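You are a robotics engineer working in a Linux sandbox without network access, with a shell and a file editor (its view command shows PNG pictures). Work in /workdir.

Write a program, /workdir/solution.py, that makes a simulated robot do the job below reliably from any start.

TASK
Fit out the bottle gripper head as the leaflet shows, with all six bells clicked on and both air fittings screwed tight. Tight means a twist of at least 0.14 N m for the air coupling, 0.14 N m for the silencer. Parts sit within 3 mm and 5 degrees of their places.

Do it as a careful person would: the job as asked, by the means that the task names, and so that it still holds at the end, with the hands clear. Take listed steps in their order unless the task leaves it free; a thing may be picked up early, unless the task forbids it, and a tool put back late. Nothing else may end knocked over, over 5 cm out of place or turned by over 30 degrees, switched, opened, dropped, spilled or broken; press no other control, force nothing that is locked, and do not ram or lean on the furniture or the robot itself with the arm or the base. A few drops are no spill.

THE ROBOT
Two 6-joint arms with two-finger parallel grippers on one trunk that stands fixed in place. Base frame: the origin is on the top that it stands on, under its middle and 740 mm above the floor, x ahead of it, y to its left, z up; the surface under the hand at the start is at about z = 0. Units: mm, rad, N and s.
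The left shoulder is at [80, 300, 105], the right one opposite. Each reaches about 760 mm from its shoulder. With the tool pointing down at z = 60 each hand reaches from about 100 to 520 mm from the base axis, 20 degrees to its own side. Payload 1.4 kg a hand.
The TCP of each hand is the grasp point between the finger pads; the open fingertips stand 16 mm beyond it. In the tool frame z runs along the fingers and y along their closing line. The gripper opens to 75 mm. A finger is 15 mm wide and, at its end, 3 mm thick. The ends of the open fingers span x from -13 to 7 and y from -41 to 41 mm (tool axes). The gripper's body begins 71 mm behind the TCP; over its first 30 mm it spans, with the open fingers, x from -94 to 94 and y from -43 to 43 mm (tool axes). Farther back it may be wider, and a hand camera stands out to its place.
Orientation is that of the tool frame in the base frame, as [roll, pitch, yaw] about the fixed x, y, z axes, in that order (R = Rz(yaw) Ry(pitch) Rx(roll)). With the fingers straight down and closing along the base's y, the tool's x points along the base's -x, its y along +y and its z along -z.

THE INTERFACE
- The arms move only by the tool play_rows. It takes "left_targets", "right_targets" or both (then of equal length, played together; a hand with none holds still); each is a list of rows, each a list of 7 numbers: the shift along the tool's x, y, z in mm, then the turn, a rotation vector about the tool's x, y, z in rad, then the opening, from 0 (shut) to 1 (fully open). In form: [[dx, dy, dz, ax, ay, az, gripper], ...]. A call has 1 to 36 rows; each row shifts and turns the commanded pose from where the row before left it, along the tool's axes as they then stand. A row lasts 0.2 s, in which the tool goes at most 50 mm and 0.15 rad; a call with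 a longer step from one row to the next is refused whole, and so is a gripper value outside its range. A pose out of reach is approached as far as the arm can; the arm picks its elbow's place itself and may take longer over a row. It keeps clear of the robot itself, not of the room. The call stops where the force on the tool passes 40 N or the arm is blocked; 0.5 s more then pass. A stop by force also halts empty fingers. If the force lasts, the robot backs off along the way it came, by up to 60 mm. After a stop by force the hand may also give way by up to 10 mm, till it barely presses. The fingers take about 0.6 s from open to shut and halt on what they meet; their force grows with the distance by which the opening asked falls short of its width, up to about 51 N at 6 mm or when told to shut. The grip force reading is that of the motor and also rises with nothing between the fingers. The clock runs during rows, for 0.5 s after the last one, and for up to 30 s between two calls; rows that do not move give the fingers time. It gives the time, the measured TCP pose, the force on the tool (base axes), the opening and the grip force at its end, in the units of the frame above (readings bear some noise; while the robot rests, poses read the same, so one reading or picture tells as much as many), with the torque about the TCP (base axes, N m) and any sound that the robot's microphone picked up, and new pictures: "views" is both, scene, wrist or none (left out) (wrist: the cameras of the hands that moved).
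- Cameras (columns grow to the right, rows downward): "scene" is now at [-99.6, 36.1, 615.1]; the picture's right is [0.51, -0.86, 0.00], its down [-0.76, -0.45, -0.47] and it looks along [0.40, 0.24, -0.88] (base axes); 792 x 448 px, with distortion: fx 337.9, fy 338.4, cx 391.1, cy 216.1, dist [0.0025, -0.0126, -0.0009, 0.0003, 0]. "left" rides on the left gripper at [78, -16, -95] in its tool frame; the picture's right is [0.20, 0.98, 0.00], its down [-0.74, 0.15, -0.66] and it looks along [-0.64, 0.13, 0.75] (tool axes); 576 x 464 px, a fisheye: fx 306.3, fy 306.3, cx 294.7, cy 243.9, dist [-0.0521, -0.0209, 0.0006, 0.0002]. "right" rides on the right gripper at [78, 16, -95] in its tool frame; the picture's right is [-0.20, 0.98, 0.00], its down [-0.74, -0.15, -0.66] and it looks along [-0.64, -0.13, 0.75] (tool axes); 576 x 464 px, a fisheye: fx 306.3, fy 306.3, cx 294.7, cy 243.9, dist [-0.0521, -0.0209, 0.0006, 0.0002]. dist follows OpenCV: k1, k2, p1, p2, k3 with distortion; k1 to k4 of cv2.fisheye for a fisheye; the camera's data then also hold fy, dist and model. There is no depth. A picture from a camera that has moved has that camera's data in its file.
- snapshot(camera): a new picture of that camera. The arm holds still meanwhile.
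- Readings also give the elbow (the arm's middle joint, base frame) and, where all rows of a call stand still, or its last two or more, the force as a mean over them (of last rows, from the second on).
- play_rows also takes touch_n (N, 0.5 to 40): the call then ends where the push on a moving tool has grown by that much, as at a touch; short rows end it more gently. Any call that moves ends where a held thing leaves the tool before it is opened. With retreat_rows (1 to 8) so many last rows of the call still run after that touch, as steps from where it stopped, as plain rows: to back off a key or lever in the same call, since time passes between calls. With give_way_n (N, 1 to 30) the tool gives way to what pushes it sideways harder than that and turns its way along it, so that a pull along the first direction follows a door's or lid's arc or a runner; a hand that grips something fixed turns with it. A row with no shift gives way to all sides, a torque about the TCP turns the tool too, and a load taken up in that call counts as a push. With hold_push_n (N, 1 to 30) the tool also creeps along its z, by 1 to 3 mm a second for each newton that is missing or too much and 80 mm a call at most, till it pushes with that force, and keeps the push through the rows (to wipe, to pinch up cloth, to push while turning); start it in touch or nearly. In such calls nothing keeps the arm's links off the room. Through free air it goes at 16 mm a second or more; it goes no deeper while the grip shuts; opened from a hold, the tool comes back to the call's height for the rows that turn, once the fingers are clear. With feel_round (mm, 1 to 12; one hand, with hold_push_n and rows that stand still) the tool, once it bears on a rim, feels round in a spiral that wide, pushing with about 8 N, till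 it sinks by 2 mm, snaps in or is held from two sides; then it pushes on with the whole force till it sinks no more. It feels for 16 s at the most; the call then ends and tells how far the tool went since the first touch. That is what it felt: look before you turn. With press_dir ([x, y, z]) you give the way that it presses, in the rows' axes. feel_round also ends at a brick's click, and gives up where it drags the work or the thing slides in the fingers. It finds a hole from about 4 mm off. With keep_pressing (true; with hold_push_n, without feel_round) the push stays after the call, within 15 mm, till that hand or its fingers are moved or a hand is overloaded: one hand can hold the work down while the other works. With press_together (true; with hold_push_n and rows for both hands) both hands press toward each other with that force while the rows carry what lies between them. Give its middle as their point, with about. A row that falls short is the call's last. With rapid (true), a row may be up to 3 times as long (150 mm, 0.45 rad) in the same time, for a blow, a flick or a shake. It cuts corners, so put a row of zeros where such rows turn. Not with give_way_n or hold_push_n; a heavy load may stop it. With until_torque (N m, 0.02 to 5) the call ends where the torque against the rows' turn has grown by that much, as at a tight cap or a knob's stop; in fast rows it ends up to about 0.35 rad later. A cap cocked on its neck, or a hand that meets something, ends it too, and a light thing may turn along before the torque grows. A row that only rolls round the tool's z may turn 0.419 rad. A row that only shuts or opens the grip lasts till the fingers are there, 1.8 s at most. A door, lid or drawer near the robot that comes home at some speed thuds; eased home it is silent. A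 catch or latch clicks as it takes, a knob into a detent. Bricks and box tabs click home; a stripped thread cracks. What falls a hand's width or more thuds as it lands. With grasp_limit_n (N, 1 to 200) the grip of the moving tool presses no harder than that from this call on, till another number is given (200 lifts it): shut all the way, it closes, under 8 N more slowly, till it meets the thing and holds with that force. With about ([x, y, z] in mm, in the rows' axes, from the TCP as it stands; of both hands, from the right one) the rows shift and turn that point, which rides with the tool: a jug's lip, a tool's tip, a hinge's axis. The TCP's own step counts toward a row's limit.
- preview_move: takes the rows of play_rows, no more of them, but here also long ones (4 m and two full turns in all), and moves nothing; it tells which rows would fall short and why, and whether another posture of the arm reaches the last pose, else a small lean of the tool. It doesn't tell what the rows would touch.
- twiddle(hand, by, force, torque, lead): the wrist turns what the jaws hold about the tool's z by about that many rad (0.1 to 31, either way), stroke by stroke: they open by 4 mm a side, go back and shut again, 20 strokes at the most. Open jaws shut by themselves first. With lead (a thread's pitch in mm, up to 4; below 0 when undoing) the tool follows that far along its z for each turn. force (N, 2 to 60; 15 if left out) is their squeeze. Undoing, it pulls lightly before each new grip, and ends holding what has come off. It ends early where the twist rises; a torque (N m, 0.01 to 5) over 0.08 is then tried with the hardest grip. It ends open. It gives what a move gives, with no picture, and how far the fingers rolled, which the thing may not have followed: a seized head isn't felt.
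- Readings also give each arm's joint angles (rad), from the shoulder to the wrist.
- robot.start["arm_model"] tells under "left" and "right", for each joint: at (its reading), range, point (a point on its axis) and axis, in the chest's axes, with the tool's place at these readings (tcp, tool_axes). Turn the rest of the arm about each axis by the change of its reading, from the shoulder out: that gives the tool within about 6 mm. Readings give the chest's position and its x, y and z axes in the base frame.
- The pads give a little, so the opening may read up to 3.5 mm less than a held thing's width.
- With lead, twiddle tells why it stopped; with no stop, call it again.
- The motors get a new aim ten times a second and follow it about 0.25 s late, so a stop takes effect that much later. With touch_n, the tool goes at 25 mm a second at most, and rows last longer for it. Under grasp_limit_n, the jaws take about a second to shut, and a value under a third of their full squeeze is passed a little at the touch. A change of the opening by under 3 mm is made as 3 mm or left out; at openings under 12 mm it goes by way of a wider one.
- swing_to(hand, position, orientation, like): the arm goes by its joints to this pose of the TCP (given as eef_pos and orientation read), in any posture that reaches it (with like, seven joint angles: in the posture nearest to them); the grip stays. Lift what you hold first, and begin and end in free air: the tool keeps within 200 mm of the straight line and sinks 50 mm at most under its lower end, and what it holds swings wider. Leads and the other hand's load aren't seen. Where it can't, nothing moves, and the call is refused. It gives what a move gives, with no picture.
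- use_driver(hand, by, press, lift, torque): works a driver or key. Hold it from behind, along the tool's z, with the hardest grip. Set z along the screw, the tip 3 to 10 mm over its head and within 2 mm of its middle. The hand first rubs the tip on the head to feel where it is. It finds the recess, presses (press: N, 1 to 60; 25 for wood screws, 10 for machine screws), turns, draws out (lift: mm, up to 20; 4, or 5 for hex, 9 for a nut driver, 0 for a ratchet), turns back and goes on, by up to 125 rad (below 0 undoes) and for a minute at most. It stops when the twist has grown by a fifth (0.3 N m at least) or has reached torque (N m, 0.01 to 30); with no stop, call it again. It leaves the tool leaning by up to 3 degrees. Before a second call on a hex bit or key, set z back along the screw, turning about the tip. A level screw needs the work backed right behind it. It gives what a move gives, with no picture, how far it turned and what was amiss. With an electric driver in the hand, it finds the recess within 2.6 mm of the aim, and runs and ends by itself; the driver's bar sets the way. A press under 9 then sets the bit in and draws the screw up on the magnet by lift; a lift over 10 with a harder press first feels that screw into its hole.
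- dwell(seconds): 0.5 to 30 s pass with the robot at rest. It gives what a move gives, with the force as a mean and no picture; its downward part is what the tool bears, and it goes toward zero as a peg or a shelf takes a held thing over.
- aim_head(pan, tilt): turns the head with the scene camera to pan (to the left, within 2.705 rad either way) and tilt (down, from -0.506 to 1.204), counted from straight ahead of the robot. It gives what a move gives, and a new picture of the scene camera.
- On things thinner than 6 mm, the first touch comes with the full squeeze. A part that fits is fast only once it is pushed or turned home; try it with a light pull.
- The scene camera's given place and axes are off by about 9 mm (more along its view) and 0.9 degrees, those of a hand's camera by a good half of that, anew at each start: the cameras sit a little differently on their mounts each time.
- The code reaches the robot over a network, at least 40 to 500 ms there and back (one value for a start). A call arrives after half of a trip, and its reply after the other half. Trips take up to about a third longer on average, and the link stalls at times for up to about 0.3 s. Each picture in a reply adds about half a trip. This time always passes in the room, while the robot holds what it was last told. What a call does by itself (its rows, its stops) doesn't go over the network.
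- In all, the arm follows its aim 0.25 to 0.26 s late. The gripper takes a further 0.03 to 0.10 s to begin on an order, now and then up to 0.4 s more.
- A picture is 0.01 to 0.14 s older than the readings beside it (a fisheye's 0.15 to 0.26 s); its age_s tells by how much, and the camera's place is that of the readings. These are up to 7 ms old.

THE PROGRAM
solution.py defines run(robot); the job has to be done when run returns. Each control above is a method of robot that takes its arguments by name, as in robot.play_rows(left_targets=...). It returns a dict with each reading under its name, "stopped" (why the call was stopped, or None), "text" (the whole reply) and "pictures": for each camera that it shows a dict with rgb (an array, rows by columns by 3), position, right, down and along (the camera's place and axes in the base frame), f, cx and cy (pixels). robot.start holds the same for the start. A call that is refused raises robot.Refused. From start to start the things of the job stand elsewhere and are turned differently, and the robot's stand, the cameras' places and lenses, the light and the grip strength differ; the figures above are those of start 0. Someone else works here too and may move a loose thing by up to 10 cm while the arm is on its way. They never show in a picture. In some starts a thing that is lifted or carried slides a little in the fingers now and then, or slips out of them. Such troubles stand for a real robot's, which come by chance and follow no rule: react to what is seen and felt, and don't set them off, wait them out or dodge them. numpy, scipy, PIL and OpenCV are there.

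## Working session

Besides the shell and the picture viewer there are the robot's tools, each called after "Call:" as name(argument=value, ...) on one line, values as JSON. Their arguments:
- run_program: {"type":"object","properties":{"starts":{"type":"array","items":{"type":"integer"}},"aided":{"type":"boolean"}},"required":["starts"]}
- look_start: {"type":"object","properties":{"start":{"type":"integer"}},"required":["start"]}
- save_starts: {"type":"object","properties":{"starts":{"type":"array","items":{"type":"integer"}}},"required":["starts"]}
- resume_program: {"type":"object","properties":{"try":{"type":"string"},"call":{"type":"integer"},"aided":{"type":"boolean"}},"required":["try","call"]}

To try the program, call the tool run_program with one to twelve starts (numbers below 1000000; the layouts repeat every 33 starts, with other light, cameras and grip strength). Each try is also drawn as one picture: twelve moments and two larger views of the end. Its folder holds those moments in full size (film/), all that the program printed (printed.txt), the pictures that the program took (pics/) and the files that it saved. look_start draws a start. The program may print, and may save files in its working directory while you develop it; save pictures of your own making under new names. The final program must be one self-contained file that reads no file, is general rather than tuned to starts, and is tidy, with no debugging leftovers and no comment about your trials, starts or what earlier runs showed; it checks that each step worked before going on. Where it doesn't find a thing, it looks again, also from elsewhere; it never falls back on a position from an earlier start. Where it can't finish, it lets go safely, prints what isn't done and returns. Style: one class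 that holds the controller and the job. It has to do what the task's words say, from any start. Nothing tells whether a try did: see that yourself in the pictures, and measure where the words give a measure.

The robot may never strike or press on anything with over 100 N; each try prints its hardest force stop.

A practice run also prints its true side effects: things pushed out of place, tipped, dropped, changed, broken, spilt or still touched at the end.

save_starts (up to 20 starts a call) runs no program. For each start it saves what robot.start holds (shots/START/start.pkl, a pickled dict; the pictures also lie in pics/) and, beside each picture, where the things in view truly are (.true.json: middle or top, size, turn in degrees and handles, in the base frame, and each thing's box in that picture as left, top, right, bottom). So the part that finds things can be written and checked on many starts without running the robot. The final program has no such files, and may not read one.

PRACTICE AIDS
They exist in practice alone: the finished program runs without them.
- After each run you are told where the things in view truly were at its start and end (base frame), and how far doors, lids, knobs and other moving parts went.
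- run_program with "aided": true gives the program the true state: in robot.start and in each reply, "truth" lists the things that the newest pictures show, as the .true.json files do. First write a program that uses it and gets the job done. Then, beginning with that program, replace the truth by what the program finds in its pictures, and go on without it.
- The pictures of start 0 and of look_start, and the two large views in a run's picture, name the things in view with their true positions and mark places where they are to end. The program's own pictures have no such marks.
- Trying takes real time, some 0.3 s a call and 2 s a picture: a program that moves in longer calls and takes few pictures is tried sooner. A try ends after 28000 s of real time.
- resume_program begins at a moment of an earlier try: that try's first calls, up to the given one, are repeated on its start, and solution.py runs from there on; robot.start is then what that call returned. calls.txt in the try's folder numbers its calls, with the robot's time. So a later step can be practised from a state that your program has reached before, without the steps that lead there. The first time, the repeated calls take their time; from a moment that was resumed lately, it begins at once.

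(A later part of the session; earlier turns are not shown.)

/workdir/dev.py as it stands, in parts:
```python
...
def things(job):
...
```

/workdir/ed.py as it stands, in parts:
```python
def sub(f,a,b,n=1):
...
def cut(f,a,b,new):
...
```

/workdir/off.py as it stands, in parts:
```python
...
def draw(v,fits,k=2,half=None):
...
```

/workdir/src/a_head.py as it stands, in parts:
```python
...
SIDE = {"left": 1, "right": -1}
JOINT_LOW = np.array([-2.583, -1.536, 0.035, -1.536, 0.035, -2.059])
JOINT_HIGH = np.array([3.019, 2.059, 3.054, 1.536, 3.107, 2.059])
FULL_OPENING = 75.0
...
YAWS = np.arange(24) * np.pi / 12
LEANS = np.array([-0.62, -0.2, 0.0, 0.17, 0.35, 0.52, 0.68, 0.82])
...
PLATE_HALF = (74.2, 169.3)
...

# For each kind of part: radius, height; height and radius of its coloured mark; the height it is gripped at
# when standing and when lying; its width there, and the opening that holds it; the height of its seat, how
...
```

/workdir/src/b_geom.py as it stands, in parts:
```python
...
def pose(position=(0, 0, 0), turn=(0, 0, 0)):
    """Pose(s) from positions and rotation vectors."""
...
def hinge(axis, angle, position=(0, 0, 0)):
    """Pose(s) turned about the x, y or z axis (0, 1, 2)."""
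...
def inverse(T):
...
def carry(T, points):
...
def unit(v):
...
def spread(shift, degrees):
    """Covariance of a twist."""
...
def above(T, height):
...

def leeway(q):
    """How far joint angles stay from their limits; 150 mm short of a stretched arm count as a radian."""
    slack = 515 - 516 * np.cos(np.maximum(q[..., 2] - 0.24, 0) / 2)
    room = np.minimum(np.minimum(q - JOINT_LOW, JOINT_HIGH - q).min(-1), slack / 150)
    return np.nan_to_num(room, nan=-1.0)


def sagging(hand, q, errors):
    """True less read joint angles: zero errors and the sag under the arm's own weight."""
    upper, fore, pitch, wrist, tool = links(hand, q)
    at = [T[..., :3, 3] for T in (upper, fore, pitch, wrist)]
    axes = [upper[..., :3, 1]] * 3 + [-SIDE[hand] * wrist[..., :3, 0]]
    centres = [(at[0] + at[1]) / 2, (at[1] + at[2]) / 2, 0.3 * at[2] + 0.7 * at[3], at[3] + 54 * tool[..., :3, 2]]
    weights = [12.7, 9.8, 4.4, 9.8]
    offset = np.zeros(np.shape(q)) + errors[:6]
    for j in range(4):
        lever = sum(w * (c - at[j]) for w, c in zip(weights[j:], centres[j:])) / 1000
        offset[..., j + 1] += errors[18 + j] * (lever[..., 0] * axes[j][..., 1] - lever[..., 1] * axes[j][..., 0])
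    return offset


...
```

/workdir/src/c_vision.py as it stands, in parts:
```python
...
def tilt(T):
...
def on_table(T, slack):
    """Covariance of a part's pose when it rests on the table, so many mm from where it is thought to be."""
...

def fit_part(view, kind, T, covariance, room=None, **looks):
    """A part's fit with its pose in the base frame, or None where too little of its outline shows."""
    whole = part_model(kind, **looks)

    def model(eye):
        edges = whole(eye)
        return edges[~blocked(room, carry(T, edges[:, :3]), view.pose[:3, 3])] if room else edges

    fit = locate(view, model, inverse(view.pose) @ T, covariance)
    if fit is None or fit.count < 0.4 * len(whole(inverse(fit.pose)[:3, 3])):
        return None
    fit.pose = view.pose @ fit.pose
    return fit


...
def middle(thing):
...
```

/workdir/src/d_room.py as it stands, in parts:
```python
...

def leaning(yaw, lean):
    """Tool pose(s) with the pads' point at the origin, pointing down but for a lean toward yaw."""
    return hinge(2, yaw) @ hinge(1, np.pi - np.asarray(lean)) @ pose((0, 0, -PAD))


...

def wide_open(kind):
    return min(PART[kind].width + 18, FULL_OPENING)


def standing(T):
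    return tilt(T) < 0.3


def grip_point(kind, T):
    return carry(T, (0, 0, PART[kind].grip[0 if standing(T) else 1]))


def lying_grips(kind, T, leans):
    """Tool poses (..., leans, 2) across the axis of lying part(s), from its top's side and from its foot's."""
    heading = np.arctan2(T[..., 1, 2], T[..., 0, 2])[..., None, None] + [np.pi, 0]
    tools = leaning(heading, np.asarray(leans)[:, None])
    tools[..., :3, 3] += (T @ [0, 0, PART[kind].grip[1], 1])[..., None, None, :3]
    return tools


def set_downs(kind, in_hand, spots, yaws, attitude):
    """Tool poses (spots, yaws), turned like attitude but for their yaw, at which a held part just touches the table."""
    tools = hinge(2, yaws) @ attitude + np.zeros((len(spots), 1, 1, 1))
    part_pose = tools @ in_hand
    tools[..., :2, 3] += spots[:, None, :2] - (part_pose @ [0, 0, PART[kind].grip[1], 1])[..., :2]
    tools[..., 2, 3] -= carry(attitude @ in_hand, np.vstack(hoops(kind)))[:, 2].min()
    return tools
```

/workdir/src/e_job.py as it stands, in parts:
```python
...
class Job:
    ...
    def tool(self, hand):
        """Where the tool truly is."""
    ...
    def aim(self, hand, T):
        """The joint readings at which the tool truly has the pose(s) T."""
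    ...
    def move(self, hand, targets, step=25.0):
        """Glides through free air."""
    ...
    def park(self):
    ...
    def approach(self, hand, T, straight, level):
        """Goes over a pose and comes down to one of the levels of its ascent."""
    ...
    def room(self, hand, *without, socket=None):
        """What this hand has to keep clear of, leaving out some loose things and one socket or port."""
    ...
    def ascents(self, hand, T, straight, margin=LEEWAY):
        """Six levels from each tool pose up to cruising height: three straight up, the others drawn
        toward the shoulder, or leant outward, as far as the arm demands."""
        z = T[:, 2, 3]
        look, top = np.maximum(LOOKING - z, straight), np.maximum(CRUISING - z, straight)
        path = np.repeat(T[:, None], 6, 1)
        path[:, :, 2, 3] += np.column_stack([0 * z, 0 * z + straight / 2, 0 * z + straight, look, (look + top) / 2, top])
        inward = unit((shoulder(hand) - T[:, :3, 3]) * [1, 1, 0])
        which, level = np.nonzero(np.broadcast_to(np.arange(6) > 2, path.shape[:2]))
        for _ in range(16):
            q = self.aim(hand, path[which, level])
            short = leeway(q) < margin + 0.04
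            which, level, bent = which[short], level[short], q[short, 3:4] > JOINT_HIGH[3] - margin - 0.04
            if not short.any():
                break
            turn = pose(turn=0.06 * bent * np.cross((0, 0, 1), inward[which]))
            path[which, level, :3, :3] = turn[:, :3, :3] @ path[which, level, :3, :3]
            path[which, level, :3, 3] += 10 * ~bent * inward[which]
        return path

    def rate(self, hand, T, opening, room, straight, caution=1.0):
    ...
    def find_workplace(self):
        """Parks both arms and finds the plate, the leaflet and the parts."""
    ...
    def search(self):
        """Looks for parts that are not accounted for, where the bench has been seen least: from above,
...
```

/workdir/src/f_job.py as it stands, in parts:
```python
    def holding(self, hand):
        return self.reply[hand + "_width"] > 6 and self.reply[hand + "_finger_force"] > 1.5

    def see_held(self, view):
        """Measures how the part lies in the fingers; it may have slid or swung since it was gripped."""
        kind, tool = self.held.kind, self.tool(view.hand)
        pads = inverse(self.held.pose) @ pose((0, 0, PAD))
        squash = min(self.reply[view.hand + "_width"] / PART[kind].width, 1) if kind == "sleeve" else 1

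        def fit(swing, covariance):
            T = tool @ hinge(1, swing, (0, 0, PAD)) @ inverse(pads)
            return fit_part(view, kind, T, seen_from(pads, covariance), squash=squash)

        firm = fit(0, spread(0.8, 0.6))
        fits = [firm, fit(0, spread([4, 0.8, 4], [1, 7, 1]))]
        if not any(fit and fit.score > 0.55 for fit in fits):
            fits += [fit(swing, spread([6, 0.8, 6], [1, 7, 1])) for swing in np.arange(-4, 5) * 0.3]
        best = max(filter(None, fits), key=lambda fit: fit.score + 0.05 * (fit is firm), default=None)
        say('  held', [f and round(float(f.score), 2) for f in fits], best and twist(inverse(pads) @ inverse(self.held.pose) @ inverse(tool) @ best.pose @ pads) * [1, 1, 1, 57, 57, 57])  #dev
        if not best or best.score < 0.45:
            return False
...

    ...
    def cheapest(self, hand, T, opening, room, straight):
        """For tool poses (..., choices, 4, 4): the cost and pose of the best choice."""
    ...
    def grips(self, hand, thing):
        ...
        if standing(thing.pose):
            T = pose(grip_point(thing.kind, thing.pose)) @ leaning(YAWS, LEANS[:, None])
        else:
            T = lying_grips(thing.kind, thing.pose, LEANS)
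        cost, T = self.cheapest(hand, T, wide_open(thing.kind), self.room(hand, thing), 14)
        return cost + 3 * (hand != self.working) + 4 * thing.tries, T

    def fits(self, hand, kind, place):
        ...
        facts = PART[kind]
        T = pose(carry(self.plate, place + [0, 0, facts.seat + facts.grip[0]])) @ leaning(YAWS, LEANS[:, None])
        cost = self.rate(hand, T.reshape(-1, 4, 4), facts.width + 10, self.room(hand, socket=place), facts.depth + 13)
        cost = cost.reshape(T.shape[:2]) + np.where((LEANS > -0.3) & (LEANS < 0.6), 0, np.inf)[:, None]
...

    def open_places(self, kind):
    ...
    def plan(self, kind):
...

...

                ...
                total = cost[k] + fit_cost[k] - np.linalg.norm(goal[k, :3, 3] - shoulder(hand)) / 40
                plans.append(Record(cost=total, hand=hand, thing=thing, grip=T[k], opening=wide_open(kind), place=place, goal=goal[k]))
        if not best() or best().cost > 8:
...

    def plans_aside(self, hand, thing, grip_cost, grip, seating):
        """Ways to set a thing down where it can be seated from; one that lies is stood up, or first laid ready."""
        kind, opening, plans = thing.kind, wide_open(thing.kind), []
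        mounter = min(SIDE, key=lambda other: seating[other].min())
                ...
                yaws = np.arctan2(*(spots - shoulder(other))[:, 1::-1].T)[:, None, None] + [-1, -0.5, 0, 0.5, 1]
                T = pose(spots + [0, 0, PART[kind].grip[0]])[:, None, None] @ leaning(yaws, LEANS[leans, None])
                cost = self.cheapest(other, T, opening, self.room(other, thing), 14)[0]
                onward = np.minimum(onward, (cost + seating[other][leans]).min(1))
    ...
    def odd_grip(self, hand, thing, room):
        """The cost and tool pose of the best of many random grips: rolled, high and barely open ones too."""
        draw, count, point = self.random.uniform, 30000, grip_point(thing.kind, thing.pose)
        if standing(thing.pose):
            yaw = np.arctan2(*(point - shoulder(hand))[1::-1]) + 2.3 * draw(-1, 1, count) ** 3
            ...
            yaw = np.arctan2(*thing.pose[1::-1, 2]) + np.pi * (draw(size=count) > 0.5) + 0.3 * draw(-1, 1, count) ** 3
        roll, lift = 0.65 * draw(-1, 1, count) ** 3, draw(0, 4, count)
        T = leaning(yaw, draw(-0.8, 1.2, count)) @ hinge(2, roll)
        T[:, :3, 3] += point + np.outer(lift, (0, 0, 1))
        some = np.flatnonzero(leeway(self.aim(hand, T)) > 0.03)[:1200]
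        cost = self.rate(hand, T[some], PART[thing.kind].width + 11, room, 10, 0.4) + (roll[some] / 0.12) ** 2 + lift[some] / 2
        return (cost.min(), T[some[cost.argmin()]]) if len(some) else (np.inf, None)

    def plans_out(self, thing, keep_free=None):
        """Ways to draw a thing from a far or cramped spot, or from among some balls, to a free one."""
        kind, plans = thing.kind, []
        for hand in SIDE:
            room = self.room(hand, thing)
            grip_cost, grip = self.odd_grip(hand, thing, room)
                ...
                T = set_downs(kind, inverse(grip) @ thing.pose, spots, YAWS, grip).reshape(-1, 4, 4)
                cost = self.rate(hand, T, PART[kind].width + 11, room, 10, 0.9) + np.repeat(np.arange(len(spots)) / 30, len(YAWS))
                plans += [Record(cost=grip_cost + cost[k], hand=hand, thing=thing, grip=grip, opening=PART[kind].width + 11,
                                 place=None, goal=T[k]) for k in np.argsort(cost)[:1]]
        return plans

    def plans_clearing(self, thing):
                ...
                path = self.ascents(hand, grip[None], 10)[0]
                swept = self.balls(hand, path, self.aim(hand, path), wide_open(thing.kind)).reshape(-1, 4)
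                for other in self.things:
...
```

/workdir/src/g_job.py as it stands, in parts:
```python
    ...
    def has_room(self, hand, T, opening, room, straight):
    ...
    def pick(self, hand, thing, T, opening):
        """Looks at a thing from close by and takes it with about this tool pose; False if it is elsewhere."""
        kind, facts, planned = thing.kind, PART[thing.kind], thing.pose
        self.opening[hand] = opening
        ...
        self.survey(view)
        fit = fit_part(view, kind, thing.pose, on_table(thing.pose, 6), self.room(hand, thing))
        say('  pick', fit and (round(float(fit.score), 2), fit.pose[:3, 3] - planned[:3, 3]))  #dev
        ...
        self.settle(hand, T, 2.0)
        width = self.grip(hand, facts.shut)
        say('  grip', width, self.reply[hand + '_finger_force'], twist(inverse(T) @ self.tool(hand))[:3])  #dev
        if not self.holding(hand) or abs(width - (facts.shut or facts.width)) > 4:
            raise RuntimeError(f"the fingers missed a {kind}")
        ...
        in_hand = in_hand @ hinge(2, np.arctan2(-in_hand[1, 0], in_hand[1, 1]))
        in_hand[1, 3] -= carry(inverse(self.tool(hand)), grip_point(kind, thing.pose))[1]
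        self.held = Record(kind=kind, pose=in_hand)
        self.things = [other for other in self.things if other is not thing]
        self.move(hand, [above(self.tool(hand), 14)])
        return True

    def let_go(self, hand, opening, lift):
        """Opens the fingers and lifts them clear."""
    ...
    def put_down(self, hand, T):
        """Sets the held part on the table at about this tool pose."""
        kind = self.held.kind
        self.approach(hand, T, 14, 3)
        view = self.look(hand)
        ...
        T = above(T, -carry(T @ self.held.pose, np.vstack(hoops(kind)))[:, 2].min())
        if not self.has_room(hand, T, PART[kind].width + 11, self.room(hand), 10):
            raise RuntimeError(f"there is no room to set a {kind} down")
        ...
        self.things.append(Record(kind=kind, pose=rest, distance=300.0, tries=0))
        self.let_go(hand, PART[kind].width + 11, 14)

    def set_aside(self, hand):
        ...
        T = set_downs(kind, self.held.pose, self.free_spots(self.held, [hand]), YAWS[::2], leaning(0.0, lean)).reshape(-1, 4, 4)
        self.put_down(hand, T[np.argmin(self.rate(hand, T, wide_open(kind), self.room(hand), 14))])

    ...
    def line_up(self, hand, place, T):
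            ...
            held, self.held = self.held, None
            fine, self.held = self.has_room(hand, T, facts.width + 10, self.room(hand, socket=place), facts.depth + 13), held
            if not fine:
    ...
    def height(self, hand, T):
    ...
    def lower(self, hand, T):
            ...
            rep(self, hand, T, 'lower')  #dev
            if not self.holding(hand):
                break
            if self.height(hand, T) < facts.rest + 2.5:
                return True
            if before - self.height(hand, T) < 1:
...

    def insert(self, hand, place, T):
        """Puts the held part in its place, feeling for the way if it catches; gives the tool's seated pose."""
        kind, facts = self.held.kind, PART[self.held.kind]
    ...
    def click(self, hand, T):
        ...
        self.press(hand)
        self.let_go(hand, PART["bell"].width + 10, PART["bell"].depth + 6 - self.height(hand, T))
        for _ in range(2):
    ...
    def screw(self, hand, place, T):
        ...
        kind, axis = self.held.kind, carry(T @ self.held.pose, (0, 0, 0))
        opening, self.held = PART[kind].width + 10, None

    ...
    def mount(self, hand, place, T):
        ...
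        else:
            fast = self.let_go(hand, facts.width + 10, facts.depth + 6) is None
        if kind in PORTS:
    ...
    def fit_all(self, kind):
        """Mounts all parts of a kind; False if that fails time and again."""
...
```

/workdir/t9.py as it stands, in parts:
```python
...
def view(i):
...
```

View /workdir/v/a.png

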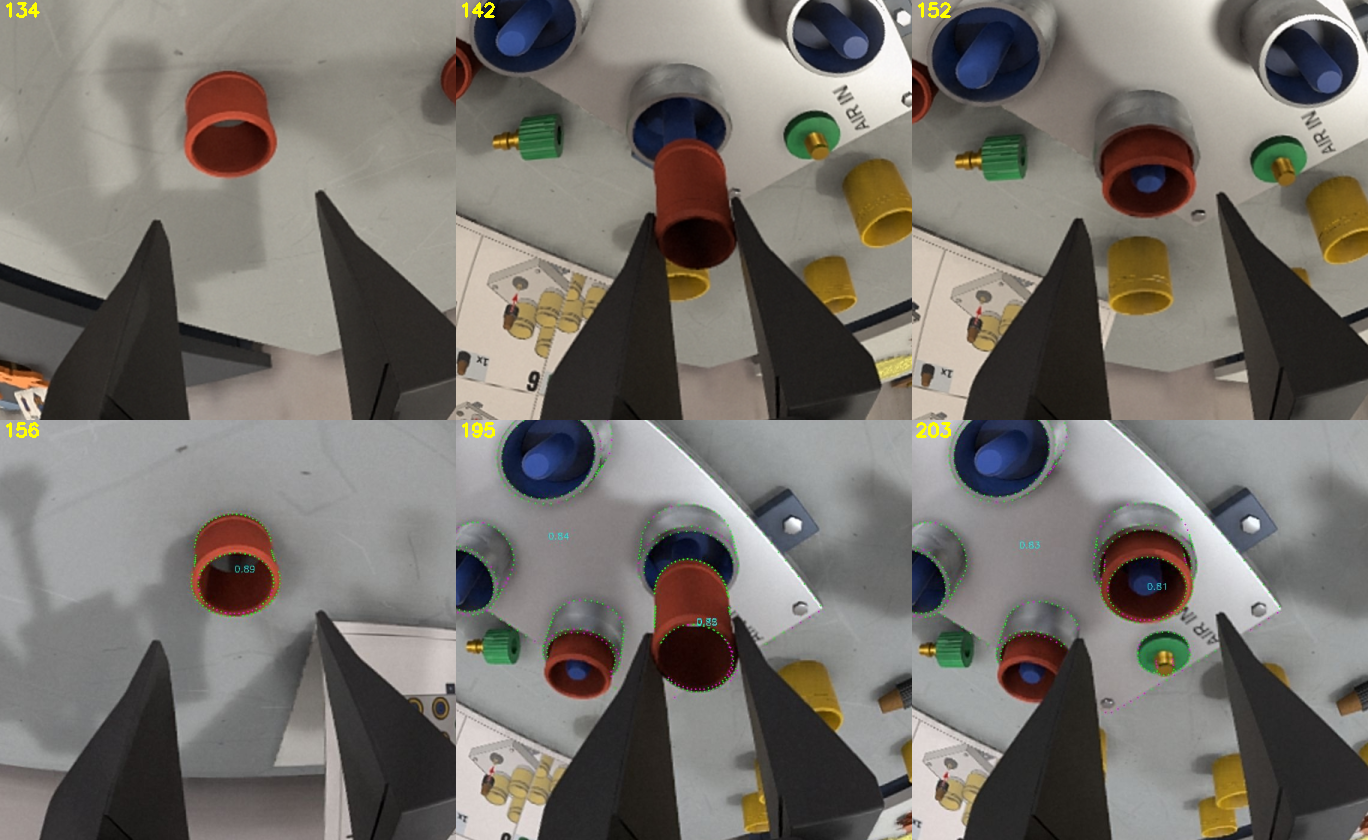

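```bash
cd /workdir && cp -r src src_bak3 && cat > /tmp/e.py <<'EOF'
from ed import *
cut('a_head.py','# For each kind of part: radius','TIGHT =','''
def grasp(height, width, aside=0.0, shut=0.0):
    """A grip at some height of a part's axis, or so far aside of it: the width there, and the opening that holds it."""
    return Record(height=height, width=width, aside=aside, shut=shut)


# For each kind of part: radius, height; height and radius of its coloured mark; its grips when standing and when
# lying; the height of its seat, and how far over that it is let go or rests, and comes clear; its tilt and height
# when it lies. A soft sleeve stays round only when it is taken by its wall.
PART = {
    "pin": Record(radius=19, height=36, mark=(10, 13), upright=grasp(28, 12.8), across=grasp(19, 12.8),
                  seat=34.0, rest=0.0, depth=25, lying=(1.97, 19.0)),
    "sleeve": Record(radius=19, height=34, mark=(17, 20), upright=grasp(32, 5.0, aside=15.8), across=grasp(17, 37.5, shut=22),
                     seat=39.0, rest=5.0, depth=32, lying=(1.571, 19.0)),
    "bell": Record(radius=27, height=50, mark=(25, 29), upright=grasp(36, 53.0), across=grasp(25, 53.0),
                   seat=46.2, rest=3.0, depth=27, lying=(1.571, 27.0)),
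    "coupling": Record(radius=14, height=44, mark=(11, 14), upright=grasp(16, 26.5), across=grasp(13, 26.5),
                       seat=38.6, rest=5.5, depth=12, lying=(1.571, 13.6)),
    "silencer": Record(radius=14, height=46, mark=(34, 11), upright=grasp(16, 26.5), across=grasp(13, 26.5),
                       seat=38.6, rest=5.5, depth=12, lying=(1.571, 13.6)),
}
''')
cut('b_geom.py','def leeway(q)','def sagging','''def slack(q):
    """How far the arm is from being stretched out; 150 mm count as a radian."""
    return np.nan_to_num((515 - 516 * np.cos(np.maximum(q[..., 2] - 0.24, 0) / 2)) / 150, nan=-1.0)


def leeway(q):
    """How far joint angles stay from their limits."""
    return np.fmin(np.minimum(q - JOINT_LOW, JOINT_HIGH - q).min(-1), slack(q))


''')
cut('d_room.py','def wide_open','def lying_grips','''def standing(T):
    return tilt(T) < 0.3


def grasp_for(kind, T):
    return PART[kind].upright if standing(T) else PART[kind].across


def wide_open(grip):
    return min(grip.width + 18, FULL_OPENING)


def grip_point(kind, T):
    return carry(T, (0, 0, grasp_for(kind, T).height))


def standing_grips(hand, kind, yaws, leans):
    """Tool pose(s) for a part that stands at the origin."""
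    grip = PART[kind].upright
    return above(leaning(yaws, leans), grip.height) @ pose((0, SIDE[hand] * grip.aside, 0))


''')
sub('d_room.py','PART[kind].grip[1]','PART[kind].across.height',2)
sub('d_room.py','''def leaning(yaw''','''def out_from_under(plate, point, radius):
    """The shift that takes a circle round this point clear of the plate's edge."""
    at = carry(inverse(plate), point)[:2]
    beyond = at - np.clip(at, -np.array(PLATE_HALF), PLATE_HALF)
    return plate[:3, :2] @ unit(beyond) * max(radius - np.linalg.norm(beyond), 0)


def leaning(yaw''')
cut('e_job.py','''        for _ in range(16):
            q = self.aim(hand, path[which, level])''','''        return path
''','''        margin += 0.04
        for _ in range(16):
            q = self.aim(hand, path[which, level])
            far, bent = slack(q) < margin, q[:, 3] > JOINT_HIGH[3] - margin
            near = (q[:, 1] < JOINT_LOW[1] + margin) | (q[:, 2] > JOINT_HIGH[2] - margin)
            turn = pose(turn=0.06 * bent[:, None] * np.cross((0, 0, 1), inward[which]))
            path[which, level, :3, :3] = turn[:, :3, :3] @ path[which, level, :3, :3]
            path[which, level, :3, 3] += 10 * (1 * (far & ~bent) - near)[:, None] * inward[which]
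            which, level = which[far | bent | near], level[far | bent | near]
            if not len(which):
                break
''')
sub('e_job.py','''three straight up, the others drawn
        toward the shoulder, or leant outward, as far as the arm demands."""''','''three straight up, the others drawn
        in or out, or leant outward, as far as the arm demands."""''')
sub('c_vision.py','def fit_part(view, kind, T, covariance, room=None, **looks):','def fit_part(view, kind, T, covariance, room=None, share=0.4, **looks):')
sub('c_vision.py','''or None where too little of its outline shows."""''','''or None where less than this share of its outline shows."""''')
sub('c_vision.py','fit.count < 0.4 * len','fit.count < share * len')
# f_job
sub('f_job.py','''        return self.reply[hand + "_width"] > 6 and self.reply[hand + "_finger_force"] > 1.5''','''        return self.reply[hand + "_width"] > 1.2 and self.reply[hand + "_finger_force"] > 2.5''')
sub('f_job.py','''min(self.reply[view.hand + "_width"] / PART[kind].width, 1) if kind == "sleeve" else 1''','''self.held.grip.shut / self.held.grip.width or 1''')
sub('f_job.py','''fit(0, spread([4, 0.8, 4], [1, 7, 1]))]''','''fit(0, spread([4, 1, 4], [1.5, 7, 2]))]''')
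sub('f_job.py','''spread([6, 0.8, 6], [1, 7, 1]))''','''spread([6, 1, 6], [1.5, 7, 2]))''')
sub('f_job.py','''            T = pose(grip_point(thing.kind, thing.pose)) @ leaning(YAWS, LEANS[:, None])''','''            T = pose(thing.pose[:3, 3]) @ standing_grips(hand, thing.kind, YAWS, LEANS[:, None])''')
sub('f_job.py','wide_open(thing.kind), self.room(hand, thing), 14)','wide_open(grasp_for(thing.kind, thing.pose)), self.room(hand, thing), 14)')
sub('f_job.py','''place + [0, 0, facts.seat + facts.grip[0]])) @ leaning(YAWS, LEANS[:, None])''','''place + [0, 0, facts.seat])) @ standing_grips(hand, kind, YAWS, LEANS[:, None])''')
sub('f_job.py','facts.width + 10, self.room','facts.upright.width + 10, self.room')
sub('f_job.py','''Record(cost=total, hand=hand, thing=thing, grip=T[k], opening=wide_open(kind), place=place, goal=goal[k]))''','''Record(cost=total, hand=hand, thing=thing, grip=T[k], opening=wide_open(PART[kind].upright),
                                    place=place, goal=goal[k]))''')
sub('f_job.py','thing.kind, wide_open(thing.kind), []','thing.kind, wide_open(grasp_for(thing.kind, thing.pose)), []')
sub('f_job.py','''pose(spots + [0, 0, PART[kind].grip[0]])[:, None, None] @ leaning(yaws, LEANS[leans, None])
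                cost = self.cheapest(other, T, opening,''','''pose(spots)[:, None, None] @ standing_grips(other, kind, yaws, LEANS[leans, None])
                cost = self.cheapest(other, T, wide_open(PART[kind].upright),''')
sub('f_job.py','''        draw, count, point = self.random.uniform, 30000, grip_point(thing.kind, thing.pose)
''','''        draw, count = self.random.uniform, 30000
        grip, point = grasp_for(thing.kind, thing.pose), grip_point(thing.kind, thing.pose)
''')
sub('f_job.py','''draw(0, 4, count)
        T = leaning(yaw, draw(-0.8, 1.2, count)) @ hinge(2, roll)''','''draw(0, 0 if grip.aside else 4, count)
        T = leaning(yaw, draw(-1.0, 1.2, count)) @ hinge(2, roll) @ pose((0, SIDE[hand] * grip.aside, 0))''')
sub('f_job.py','T[some], PART[thing.kind].width + 11, room','T[some], grip.width + 11, room')
sub('f_job.py','''        kind, plans = thing.kind, []
        for hand in SIDE:
            room''','''        kind, opening, plans = thing.kind, grasp_for(thing.kind, thing.pose).width + 11, []
        for hand in SIDE:
            room''')
sub('f_job.py','T, PART[kind].width + 11, room, 10, 0.9)','T, opening, room, 10, 0.9)')
sub('f_job.py','''opening=PART[kind].width + 11,
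                                 place=None, goal=T[k]) for k''','''opening=opening, place=None, goal=T[k])
                          for k''')
sub('f_job.py','wide_open(thing.kind)).reshape','wide_open(grasp_for(thing.kind, thing.pose))).reshape')
# g_job
sub('g_job.py','kind, facts, planned = thing.kind, PART[thing.kind], thing.pose','kind, grip, planned = thing.kind, grasp_for(thing.kind, thing.pose), thing.pose')
sub('g_job.py','on_table(thing.pose, 6), self.room(hand, thing))','on_table(thing.pose, 6), self.room(hand, thing), 0.15)')
sub('g_job.py','self.grip(hand, facts.shut)','self.grip(hand, grip.shut)')
sub('g_job.py','(facts.shut or facts.width)','(grip.shut or grip.width)')
sub('g_job.py','''grip_point(kind, thing.pose))[1]
        self.held = Record(kind=kind, pose=in_hand)''','''grip_point(kind, thing.pose))[1] + SIDE[hand] * grip.aside
        self.held = Record(kind=kind, pose=in_hand, grip=grip)''')
sub('g_job.py','''        self.move(hand, [above(self.tool(hand), 14)])
        return True''','''        T, away = self.tool(hand), out_from_under(self.plate, middle(thing), PART[kind].radius + 5)
        if away.any():
            self.move(hand, [above(T, 4), pose(away) @ above(T, 6)], 6)
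        self.move(hand, [pose(away) @ above(T, 14)])
        return True''')
sub('g_job.py','''        kind = self.held.kind
        self.approach(hand, T, 14, 3)''','''        kind, opening = self.held.kind, self.held.grip.width + 11
        self.approach(hand, T, 14, 3)''')
sub('g_job.py','self.has_room(hand, T, PART[kind].width + 11, self.room(hand), 10)','self.has_room(hand, T, opening, self.room(hand), 10)')
sub('g_job.py','self.let_go(hand, PART[kind].width + 11, 14)','self.let_go(hand, opening, 14)')
sub('g_job.py','wide_open(kind), self.room(hand), 14)','wide_open(self.held.grip), self.room(hand), 14)')
sub('g_job.py','T, facts.width + 10, self.room(hand, socket','T, facts.upright.width + 10, self.room(hand, socket')
cut('g_job.py','''            if not self.holding(hand):
                break
            if self.height(hand, T) < facts.rest + 2.5:''','''
    def insert''','''            if not self.holding(hand) or not facts.rest + 2.5 < self.height(hand, T) < before - 1:
                break
        return self.holding(hand) and self.height(hand, T) < 8
''')
sub('g_job.py','''                if self.height(hand, T) < facts.rest + 2.5:
                    return above''','''                if self.height(hand, T) < 8:
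                    return above''')
sub('g_job.py','PART["bell"].width + 10','PART["bell"].upright.width + 10')
sub('g_job.py','PART[kind].width + 10, None','PART[kind].upright.width + 10, None')
sub('g_job.py','facts.width + 10, facts.depth + 6)','facts.upright.width + (8 if facts.upright.aside else 10), facts.depth + 6)')
EOF
python3 /tmp/e.py && grep -n '\.width\|\.grip\[' src/*.py | grep -v 'grip.width\|upright.width'; cat x6.py
cat > x7.py <<'EOF'
def experiment(job):
    job.find_workplace(); things(job)
    def some(kind,n):
        goal=len(job.open_places(kind))-n; real=job.open_places
        job.open_places=lambda k: real(k) if len(real(k))>goal else []
        job.fit_all(kind); del job.open_places
    global checkpoint
    checkpoint=lambda j: None
    job.search(); things(job)
    near=sorted([t for t in job.things if t.kind=='pin'],key=lambda t:-np.linalg.norm(out_from_under(job.plate,middle(t),400)))
    for t in near[2:]: t.tries=5
    some('pin',2); some('sleeve',2); job.park()
EOF
python3 build.py exp=x7.py cap=500 most=3
```

```text
src/f_job.py:142:        kind, opening, plans = thing.kind, grasp_for(thing.kind, thing.pose).width + 11, []
src/g_job.py:267:            say(kind, plan.hand, 'cost %.1f' % plan.cost, plan.thing.pose[:3, 3].round(), int(np.degrees(tilt(plan.thing.pose))), '->', plan.goal[:3, 3].round() if plan.place is None else plan.place, 'lean', int(np.degrees(np.arccos(-plan.grip[2, 2]))), 't', self.reply['time'])  #dev
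def experiment(job):
    job.find_workplace()
    m=lambda: {k:job.missing(k) for k in PART if job.missing(k)}
    job.search()
    things(job); checkpoint(job)
    print(job.plate[:2,3].round(),int(np.degrees(np.arctan2(job.plate[1,0],job.plate[0,0]))),m(),job.reply['time'])
```

Call:
run_program(starts=[5,6,8])

```text
start 5: the program ran to its end; ended at 191 s after 99 calls; force stops 0; side effects: none; picture: runs/017_start5/film.png
truly, at the start (base frame, mm): centring pin middle [217.0, -167.0, 18.0], turned -124.0 degrees; rubber sleeve middle [171.0, 92.0, 17.0], turned -107.0 degrees; centring pin middle [457.0, -11.0, 18.0], turned 122.0 degrees; rubber sleeve middle [330.0, -441.0, 17.0], turned 121.0 degrees; centring pin middle [342.0, -328.0, 18.0], turned -24.0 degrees; rubber sleeve middle [654.0, -252.0, 17.0], turned -176.0 degrees; centring pin middle [354.0, -222.0, 18.0], turned -21.0 degrees; rubber sleeve middle [248.0, -249.0, 17.0], turned 153.0 degrees; centring pin middle [445.0, -307.0, 18.0], turned -124.0 degrees; rubber sleeve middle [478.0, -163.0, 17.0], turned -95.0 degrees; centring pin middle [364.0, -128.0, 18.0], turned -150.0 degrees; rubber sleeve middle [468.0, -389.0, 17.0], turned 96.0 degrees; guide bell middle [463.0, 381.0, 25.0], turned -48.0 degrees; guide bell middle [95.0, 112.0, 25.0], turned 81.0 degrees; guide bell middle [274.0, 424.0, 25.0], turned -103.0 degrees; guide bell middle [424.0, 118.0, 25.0], turned 129.0 degrees
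truly, at the end (base frame, mm): centring pin middle [264.0, 133.0, 52.0], turned -93.0 degrees; rubber sleeve middle [171.0, 92.0, 17.0], turned -107.0 degrees; centring pin middle [346.0, 133.0, 52.0], turned 124.0 degrees; rubber sleeve middle [330.0, -441.0, 17.0], turned 121.0 degrees; centring pin middle [342.0, -328.0, 18.0], turned -24.0 degrees; rubber sleeve middle [654.0, -252.0, 17.0], turned -176.0 degrees; centring pin middle [354.0, -222.0, 18.0], turned -21.0 degrees; rubber sleeve middle [248.0, -249.0, 17.0], turned 153.0 degrees; centring pin middle [445.0, -307.0, 18.0], turned -124.0 degrees; rubber sleeve middle [345.0, 133.0, 56.0], turned -57.0 degrees; centring pin middle [364.0, -128.0, 18.0], turned -150.0 degrees; rubber sleeve middle [264.0, 133.0, 56.0], turned 154.0 degrees; guide bell middle [463.0, 381.0, 25.0], turned -48.0 degrees; guide bell middle [95.0, 112.0, 25.0], turned 81.0 degrees; guide bell middle [274.0, 424.0, 25.0], turned -103.0 degrees; guide bell middle [424.0, 118.0, 25.0], turned 129.0 degrees

start 6: the program ran to its end; ended at 208 s after 101 calls; force stops 0; side effects: none; picture: runs/017_start6/film.png
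truly, at the start (base frame, mm): centring pin middle [281.0, -260.0, 18.0], turned 99.0 degrees; rubber sleeve middle [127.0, -36.0, 17.0], turned 22.0 degrees; centring pin middle [354.0, -128.0, 18.0], turned 168.0 degrees; rubber sleeve middle [488.0, -81.0, 17.0], turned -81.0 degrees; centring pin middle [131.0, -199.0, 18.0], turned 105.0 degrees; rubber sleeve middle [362.0, -397.0, 17.0], turned -106.0 degrees; centring pin middle [500.0, -11.0, 18.0], turned 147.0 degrees; rubber sleeve middle [465.0, -431.0, 17.0], turned -5.0 degrees; centring pin middle [430.0, -251.0, 18.0], turned 50.0 degrees; rubber sleeve middle [577.0, -202.0, 17.0], turned -69.0 degrees; centring pin middle [180.0, -428.0, 18.0], turned 148.0 degrees; rubber sleeve middle [540.0, -309.0, 17.0], turned 123.0 degrees; guide bell middle [163.0, 127.0, 25.0], turned -163.0 degrees; guide bell middle [160.0, 219.0, 25.0], turned -147.0 degrees; guide bell middle [277.0, 580.0, 25.0], turned 61.0 degrees; guide bell middle [296.0, 442.0, 25.0], turned 76.0 degrees
truly, at the end (base frame, mm): centring pin middle [281.0, -260.0, 18.0], turned 99.0 degrees; rubber sleeve middle [59.0, -89.0, 17.0], turned 19.0 degrees; centring pin middle [263.0, 50.0, 52.0], turned -147.0 degrees; rubber sleeve middle [488.0, -81.0, 17.0], turned -81.0 degrees; centring pin middle [131.0, -199.0, 18.0], turned 105.0 degrees; rubber sleeve middle [263.0, 50.0, 56.0], turned -29.0 degrees; centring pin middle [346.0, 133.0, 52.0], turned 178.0 degrees; rubber sleeve middle [465.0, -431.0, 17.0], turned -5.0 degrees; centring pin middle [430.0, -251.0, 18.0], turned 50.0 degrees; rubber sleeve middle [577.0, -202.0, 17.0], turned -69.0 degrees; centring pin middle [180.0, -428.0, 18.0], turned 148.0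 degrees; rubber sleeve middle [346.0, 132.0, 56.0], turned -177.0 degrees; guide bell middle [163.0, 127.0, 25.0], turned -163.0 degrees; guide bell middle [160.0, 219.0, 25.0], turned -147.0 degrees; guide bell middle [277.0, 580.0, 25.0], turned 61.0 degrees; guide bell middle [296.0, 442.0, 25.0], turned 76.0 degrees

start 8: the program ran to its end; ended at 165 s after 98 calls; force stops 0; side effects: none; picture: runs/017_start8/film.png
truly, at the start (base frame, mm): centring pin middle [164.0, -174.0, 18.0], turned -31.0 degrees; rubber sleeve middle [462.0, 134.0, 17.0], turned 165.0 degrees; centring pin middle [127.0, -94.0, 18.0], turned -32.0 degrees; rubber sleeve middle [354.0, -35.0, 17.0], turned -64.0 degrees; centring pin middle [265.0, -47.0, 18.0], turned 90.0 degrees; rubber sleeve middle [274.0, 26.0, 17.0], turned 121.0 degrees; centring pin middle [391.0, 52.0, 18.0], turned -88.0 degrees; rubber sleeve middle [369.0, -209.0, 17.0], turned 54.0 degrees; centring pin middle [523.0, -224.0, 18.0], turned -82.0 degrees; rubber sleeve middle [480.0, 32.0, 17.0], turned 95.0 degrees; centring pin middle [596.0, -26.0, 18.0], turned -135.0 degrees; rubber sleeve middle [134.0, 101.0, 17.0], turned -79.0 degrees; guide bell middle [446.0, 463.0, 25.0], turned 43.0 degrees; guide bell middle [119.0, 646.0, 25.0], turned 111.0 degrees; guide bell middle [575.0, 590.0, 25.0], turned 102.0 degrees; guide bell middle [448.0, 313.0, 25.0], turned -23.0 degrees
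truly, at the end (base frame, mm): centring pin middle [164.0, -174.0, 18.0], turned -31.0 degrees; rubber sleeve middle [346.0, 167.0, 56.0], turned 170.0 degrees; centring pin middle [127.0, -94.0, 18.0], turned -32.0 degrees; rubber sleeve middle [354.0, -35.0, 17.0], turned -64.0 degrees; centring pin middle [347.0, 250.0, 52.0], turned 151.0 degrees; rubber sleeve middle [346.0, 249.0, 56.0], turned 171.0 degrees; centring pin middle [346.0, 167.0, 52.0], turned -73.0 degrees; rubber sleeve middle [369.0, -209.0, 17.0], turned 54.0 degrees; centring pin middle [523.0, -224.0, 18.0], turned -82.0 degrees; rubber sleeve middle [480.0, 32.0, 17.0], turned 95.0 degrees; centring pin middle [596.0, -26.0, 18.0], turned -135.0 degrees; rubber sleeve middle [134.0, 101.0, 17.0], turned -79.0 degrees; guide bell middle [446.0, 463.0, 25.0], turned 43.0 degrees; guide bell middle [393.0, 693.0, 25.0], turned 47.0 degrees; guide bell middle [119.0, 646.0, 25.0], turned 111.0 degrees; guide bell middle [575.0, 590.0, 25.0], turned 102.0 degrees
```

```bash
cd /workdir && for s in 5 6 8; do echo == $s; grep -v '\[(' runs/017_start$s/say.txt | cut -c1-150; done
```

```text
== 5
[17] pin right cost -10.8 [ 211. -169.   -0.] 0 -> [-41.26  82.52   0.  ] lean 20 t 54.8
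[20]   pick (0.92, array([-0.1 , -1.66,  0.33]))
[23]   grip 12.6 54.0 [-0.4   1.46 -0.66]
[28]   plate [-0.43 -0.06  0.52]
[28]   held [0.6, 0.95] [ 1.98  0.13 -1.51 -0.03 -3.37  0.02]
[30]    over off [-0.6 -0.8  1.3] [-0.3 -0.   0. ] F [-0.7, -2.2, -0.9] Mz -0.01 w 12.6 53.9  
[31]    lower off [ 0.1 -1.3  0.9] [-0.4 -0.   0.1] F [1.0, 2.3, 1.1] Mz -0.01 w 12.6 54.3  
[34]   sits 1.0 0.0
[34] pin right cost 9.7 [453. -14.  -1.] 0 -> [41.26  0.    0.  ] lean 20 t 80.6
[38]   pick (0.08, array([ 3.42, 21.55,  0.85]))
[38] pin right cost -9.9 [477.  31.   1.] 0 -> [41.26 82.52  0.  ] lean 29 t 91.7
[42]   pick (0.93, array([-0.06,  0.78, -1.45]))
[46]   grip 12.6 54.4 [-0.06  0.35  0.52]
[51]   plate [-0.12  0.21  0.38]
[51]   held [0.8, 0.85] [-0.93  0.03 -0.61 -0.08 -0.13  0.05]
[53]    over off [ 0.2 -0.5  1.2] [ 0.1  0.2 -0.1] F [1.8, 2.1, 0.0] Mz 0.0 w 12.6 54.0  
[54]    lower off [-0.2  0.7  5.2] [ 0.2  0.  -0.1] F [0.6, -0.1, 1.1] Mz 0.01 w 12.6 53.8  
[55]    lower off [ 0.2  0.5 -1.4] [ 0.  -0.1 -0.1] F [-0.1, 0.4, 3.4] Mz 0.02 w 12.6 53.9  
[58]   sits 0.8181818181818182 0.0
[58] sleeve right cost -10.4 [ 460. -390.   -0.] 0 -> [-41.26  82.52   0.  ] lean 20 t 119.2
[62]   pick (0.85, array([ 0.65, -3.84,  1.91]))
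[65]   grip 3.9 54.1 [ 0.38 -1.1   0.52]
[70]   plate [ 1.08 -0.44  0.55]
[70]   held [0.95, 1.0] [-0.13  0.37 -0.08 -0.87  0.07  0.33]
[72]    over off [-0.   0.2  1.8] [ 0.  -0.1 -0.2] F [1.1, 1.4, 0.7] Mz 0.0 w 3.9 54.0  
[73]    lower off [ 0.3 -0.9 19. ] [ 0.7 -0.1 -0.2] F [0.0, -3.2, -0.8] Mz -0.01 w 3.8 53.6  T
[74]    lower off [ 0.8  1.3 19.3] [ 0.5 -0.  -0.2] F [-1.5, -1.7, -0.9] Mz 0.0 w 3.8 54.4  T
[75] stopped: stopped in row 4 (right hand): it sank and bears again, or is held from two sides; the commanded pose is now the measured one
[75] t since the first touch: [-1.0, -1.2, -18.1]
chest position: [0.1, 0.1, 104.9]
chest axes: [[1.0, 0.0, 0.0], [0.0, 1.0, 0.0], [0.0, 0.0, 1.0]]
head pan, tilt: [-0.033, 0.948]
stopped in row 4 (right hand): it sank and bears again, or is held from two sides; the commanded pose is now the measured one
[75]    felt off [-0.5 -1.4  0.2] [ 0.5  0.7 -0.1] F [0.3, -0.1, 3.7] Mz 0.0 w 3.8 53.7  T
[78]   sits (0.79, array([0.12, 0.13, 0.3 , 0.3 , 0.09, 0.  ]))
[78] sleeve right cost -9.9 [ 472. -167.    2.] 0 -> [41.26 82.52  0.  ] lean 29 t 154.7
[82]   pick (0.9, array([-0.41, -0.13, -0.93]))
[86]   grip 4.9 54.2 [1.54 0.34 1.72]
[91]   plate [ 0.75 -0.27  0.32]
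[91]   held [0.87, 0.96] [ 1.12 -0.08 -1.58 -0.31 -1.04  0.17]
[93]    over off [1.  0.4 1.6] [ 0.   0.1 -0.2] F [0.6, 0.7, 0.8] Mz -0.03 w 4.8 53.6  
[94]    lower off [-2.  -0.5  7. ] [-0.4  0.4 -0.2] F [1.1, 2.8, 0.5] Mz 0.02 w 4.8 53.4  
[97]   sits (0.8, array([-0.5 ,  0.43,  0.28,  0.73, -0.7 ,  0.  ]))
[99] cpu 24 wall 292 sim 191
== 6
[17] pin right cost -10.3 [503. -10.  -2.] 0 -> [41.26 82.52  0.  ] lean 29 t 60.0
[20]   pick (0.93, array([-1.23, -0.54,  3.09]))
[26]   grip 12.8 52.0 [ 0.74  1.22 -0.55]
[31]   plate [ 0.47 -0.22  0.18]
[31]   held [0.73, 0.92] [ 1.53  0.04 -0.32  0.18 -4.52 -0.19]
[33]    over off [-0.2  0.6  3.2] [0.1 0.  0.2] F [-1.2, -1.4, -0.5] Mz 0.02 w 12.8 51.3  
[34]    lower off [-0.2 -1.6  0.3] [-0.1  0.1 -0. ] F [1.3, 2.4, 3.5] Mz -0.03 w 12.8 51.6  
[37]   sits 1.0 0.0
[37] pin right cost 7.2 [ 356. -127.   -1.] 0 -> [-41.26   0.     0.  ] lean 0 t 90.7
[41]   pick (0.94, array([-0.94,  0.26,  0.15]))
[44]   grip 12.6 51.5 [-0.98  0.13 -0.56]
[50]   plate [-0.27  0.24  0.17]
[50]   held [0.97, 0.97] [ 0.22 -0.22 -0.31  0.03  0.09 -0.  ]
[52]    over off [-0.3  0.2  1.6] [-0.4  0.1  0. ] F [-0.5, -0.7, -0.1] Mz -0.04 w 12.6 51.5  
[53]    lower off [-0.5  0.7  1.1] [-0.2  0.2  0.1] F [1.0, 0.6, 1.1] Mz -0.04 w 12.6 51.4  
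[56]   sits 1.0 0.0
[56] sleeve right cost -10.0 [127. -34.  -0.] 0 -> [41.26 82.52  0.  ] lean 29 t 123.6
[60]   pick (0.04, array([-5.38, -3.76, -0.3 ]))
[60] sleeve right cost -10.0 [ 543. -309.   -0.] 0 -> [41.26 82.52  0.  ] lean 29 t 132.9
[64]   pick (0.9, array([-0.72,  1.7 ,  2.56]))
[67]   grip 4.8 52.6 [ 0.23 -0.56  1.56]
[72]   plate [ 0.58 -0.44  0.31]
[72]   held [0.87, 0.92] [-0.24  0.59  0.33 -0.63 -0.39  0.42]
[75]    over off [ 0.9 -0.5 -2.2] [-0.4 -0.1  0.2] F [0.3, 2.7, 0.7] Mz 0.02 w 4.2 52.4  
[76]    lower off [-1.7 -0.2 10.8] [-0.1  0.1  0.4] F [0.9, 2.0, 1.0] Mz 0.01 w 4.2 52.0  
[77]    lower off [ 0.1 -1.2  3.6] [0.2 0.3 0. ] F [0.8, 2.1, 0.4] Mz 0.01 w 4.2 51.8  
[80]   sits (0.76, array([ 0.01,  0.24,  0.18,  0.52, -0.54,  0.  ]))
[80] sleeve right cost -10.0 [ 363. -393.   -0.] 0 -> [-41.26   0.     0.  ] lean 9 t 166.3
[84]   pick (0.88, array([ 2.25, -1.9 ,  0.76]))
[87]   grip 4.9 52.1 [0.33 1.3  1.02]
[92]   plate [-0.02  0.14  0.04]
[92]   held [0.57, 0.96] [-1.25  0.17 -1.33 -2.73  2.29  0.85]
[94]    over off [-0.2 -0.1  2.4] [ 0.  -0.  -0.1] F [1.5, 2.1, 1.1] Mz 0.0 w 4.8 51.9  
[95]    lower off [-0.7 -1.1  9.2] [ 0.  -0.  -0.1] F [0.9, 1.9, -0.2] Mz -0.01 w 4.8 52.7  
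[96]    lower off [ 0.  -1.1  3.8] [0.2 0.  0.1] F [-0.6, 0.2, 0.5] Mz -0.03 w 4.8 52.2  
[99]   sits (0.78, array([-0.39,  0.64, -0.59, -0.26, -0.52, -0.  ]))
[101] cpu 19 wall 303 sim 208
== 8
[5] silencer []
[5] search [313. 473.  20.] 2.0 {'silencer': 1}
[6] search [313. 473.  20.] 2.0 {'silencer': 1}
[20] pin left cost -8.0 [404.  56.  -1.] 0 -> [ 41.26 -82.52   0.  ] lean 9 t 61.6
[23]   pick (0.94, array([-0.16,  1.32,  2.54]))
[26]   grip 12.2 54.4 [-0.23 -0.41  0.87]
[31]   plate [0.15 0.38 0.17]
[31]   held [0.86, 0.89] [ 0.77 -0.29  0.1   0.16  0.1  -0.03]
[33]    over off [0.1 0.2 0.3] [ 0.1 -0.   0.2] F [-0.2, 0.1, 0.5] Mz 0.01 w 12.2 54.4  
[34]    lower off [-0.5  0.4  2.9] [-0.2 -0.2  0.2] F [-1.0, 0.8, -0.2] Mz 0.03 w 12.2 54.1  
[35]    lower off [-0.6 -0.2  0.2] [-0.1  0.2  0.1] F [-2.2, 0.1, 0.0] Mz 0.03 w 12.2 54.1  T
[38]   sits 1.0 0.0
[38] pin left cost -7.4 [280. -45.  -1.] 0 -> [41.26  0.    0.  ] lean 9 t 86.5
[42]   pick (0.96, array([-0.57, -0.26,  2.  ]))
[45]   grip 12.6 53.8 [-0.52  0.25 -0.98]
[50]   plate [-0.04  0.38 -0.08]
[50]   held [0.82, 0.9] [ 1.32 -0.2   0.26  0.02 -2.31 -0.01]
[53]    over off [-0.2  0.4 -0.7] [0.1 0.2 0.1] F [1.1, -1.0, 0.2] Mz -0.01 w 12.6 53.5  
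[54]    lower off [-0.5 -0.2  4.3] [-0.3 -0.2 -0.2] F [1.1, 0.0, 0.1] Mz -0.01 w 12.6 53.6  
[55]    lower off [-0.1 -0.5  0.8] [-0.2  0.  -0.2] F [-2.1, -0.4, 1.1] Mz -0.02 w 12.6 54.2  T
[58]   sits 1.0 0.0
[58] sleeve left cost -8.0 [473. 141.   2.] 0 -> [ 41.26 -82.52   0.  ] lean 9 t 112.3
[62]   pick (0.94, array([ 0.1 ,  0.02, -0.68]))
[65]   grip 4.4 54.1 [0.17 0.6  0.81]
[70]   plate [-0.16 -0.65  0.07]
[70]   held [0.66, 0.93] [-0.96 -0.21 -1.59  2.34  0.16 -0.7 ]
[72]    over off [-0.1 -0.2  0.4] [ 0.2  0.  -0. ] F [-0.6, 0.0, 0.5] Mz 0.0 w 4.4 54.4  
[73]    lower off [-0.5  0.9  9.9] [0.  0.1 0.2] F [-0.5, -0.9, 1.0] Mz 0.01 w 4.4 53.5  
[74]    lower off [-0.7  0.1  3.3] [ 0.1  0.3 -0. ] F [0.2, -0.4, 0.7] Mz 0.01 w 4.4 54.0  
[77]   sits (0.76, array([-0.21, -0.37,  0.01,  0.13, -0.4 , -0.  ]))
[77] sleeve left cost -7.3 [288.  27.   1.] 0 -> [41.26  0.    0.  ] lean 9 t 135.6
[81]   pick (0.92, array([ 0.23,  0.2 , -0.31]))
[84]   grip 4.4 54.0 [-0.14  0.46  0.75]
[89]   plate [-0.07  0.31 -0.3 ]
[89]   held [0.56, 0.89] [-0.48 -0.18 -1.43  2.64 -0.2  -0.79]
[91]    over off [-0.3 -0.4  1.3] [ 0.3 -0.1  0.1] F [-0.7, 1.0, 0.4] Mz -0.02 w 4.4 54.0  
[92]    lower off [-0.6  0.8 10.2] [0.2 0.2 0.3] F [0.0, -0.7, 0.3] Mz -0.01 w 4.4 53.5  
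[93]    lower off [-0.6  0.2  3.1] [-0.1  0.4 -0.1] F [-0.2, 0.2, 0.1] Mz 0.02 w 4.4 54.5  
[96]   sits (0.78, array([-0.25, -0.5 ,  0.43,  0.15, -0.04,  0.  ]))
[98] cpu 21 wall 259 sim 165
```

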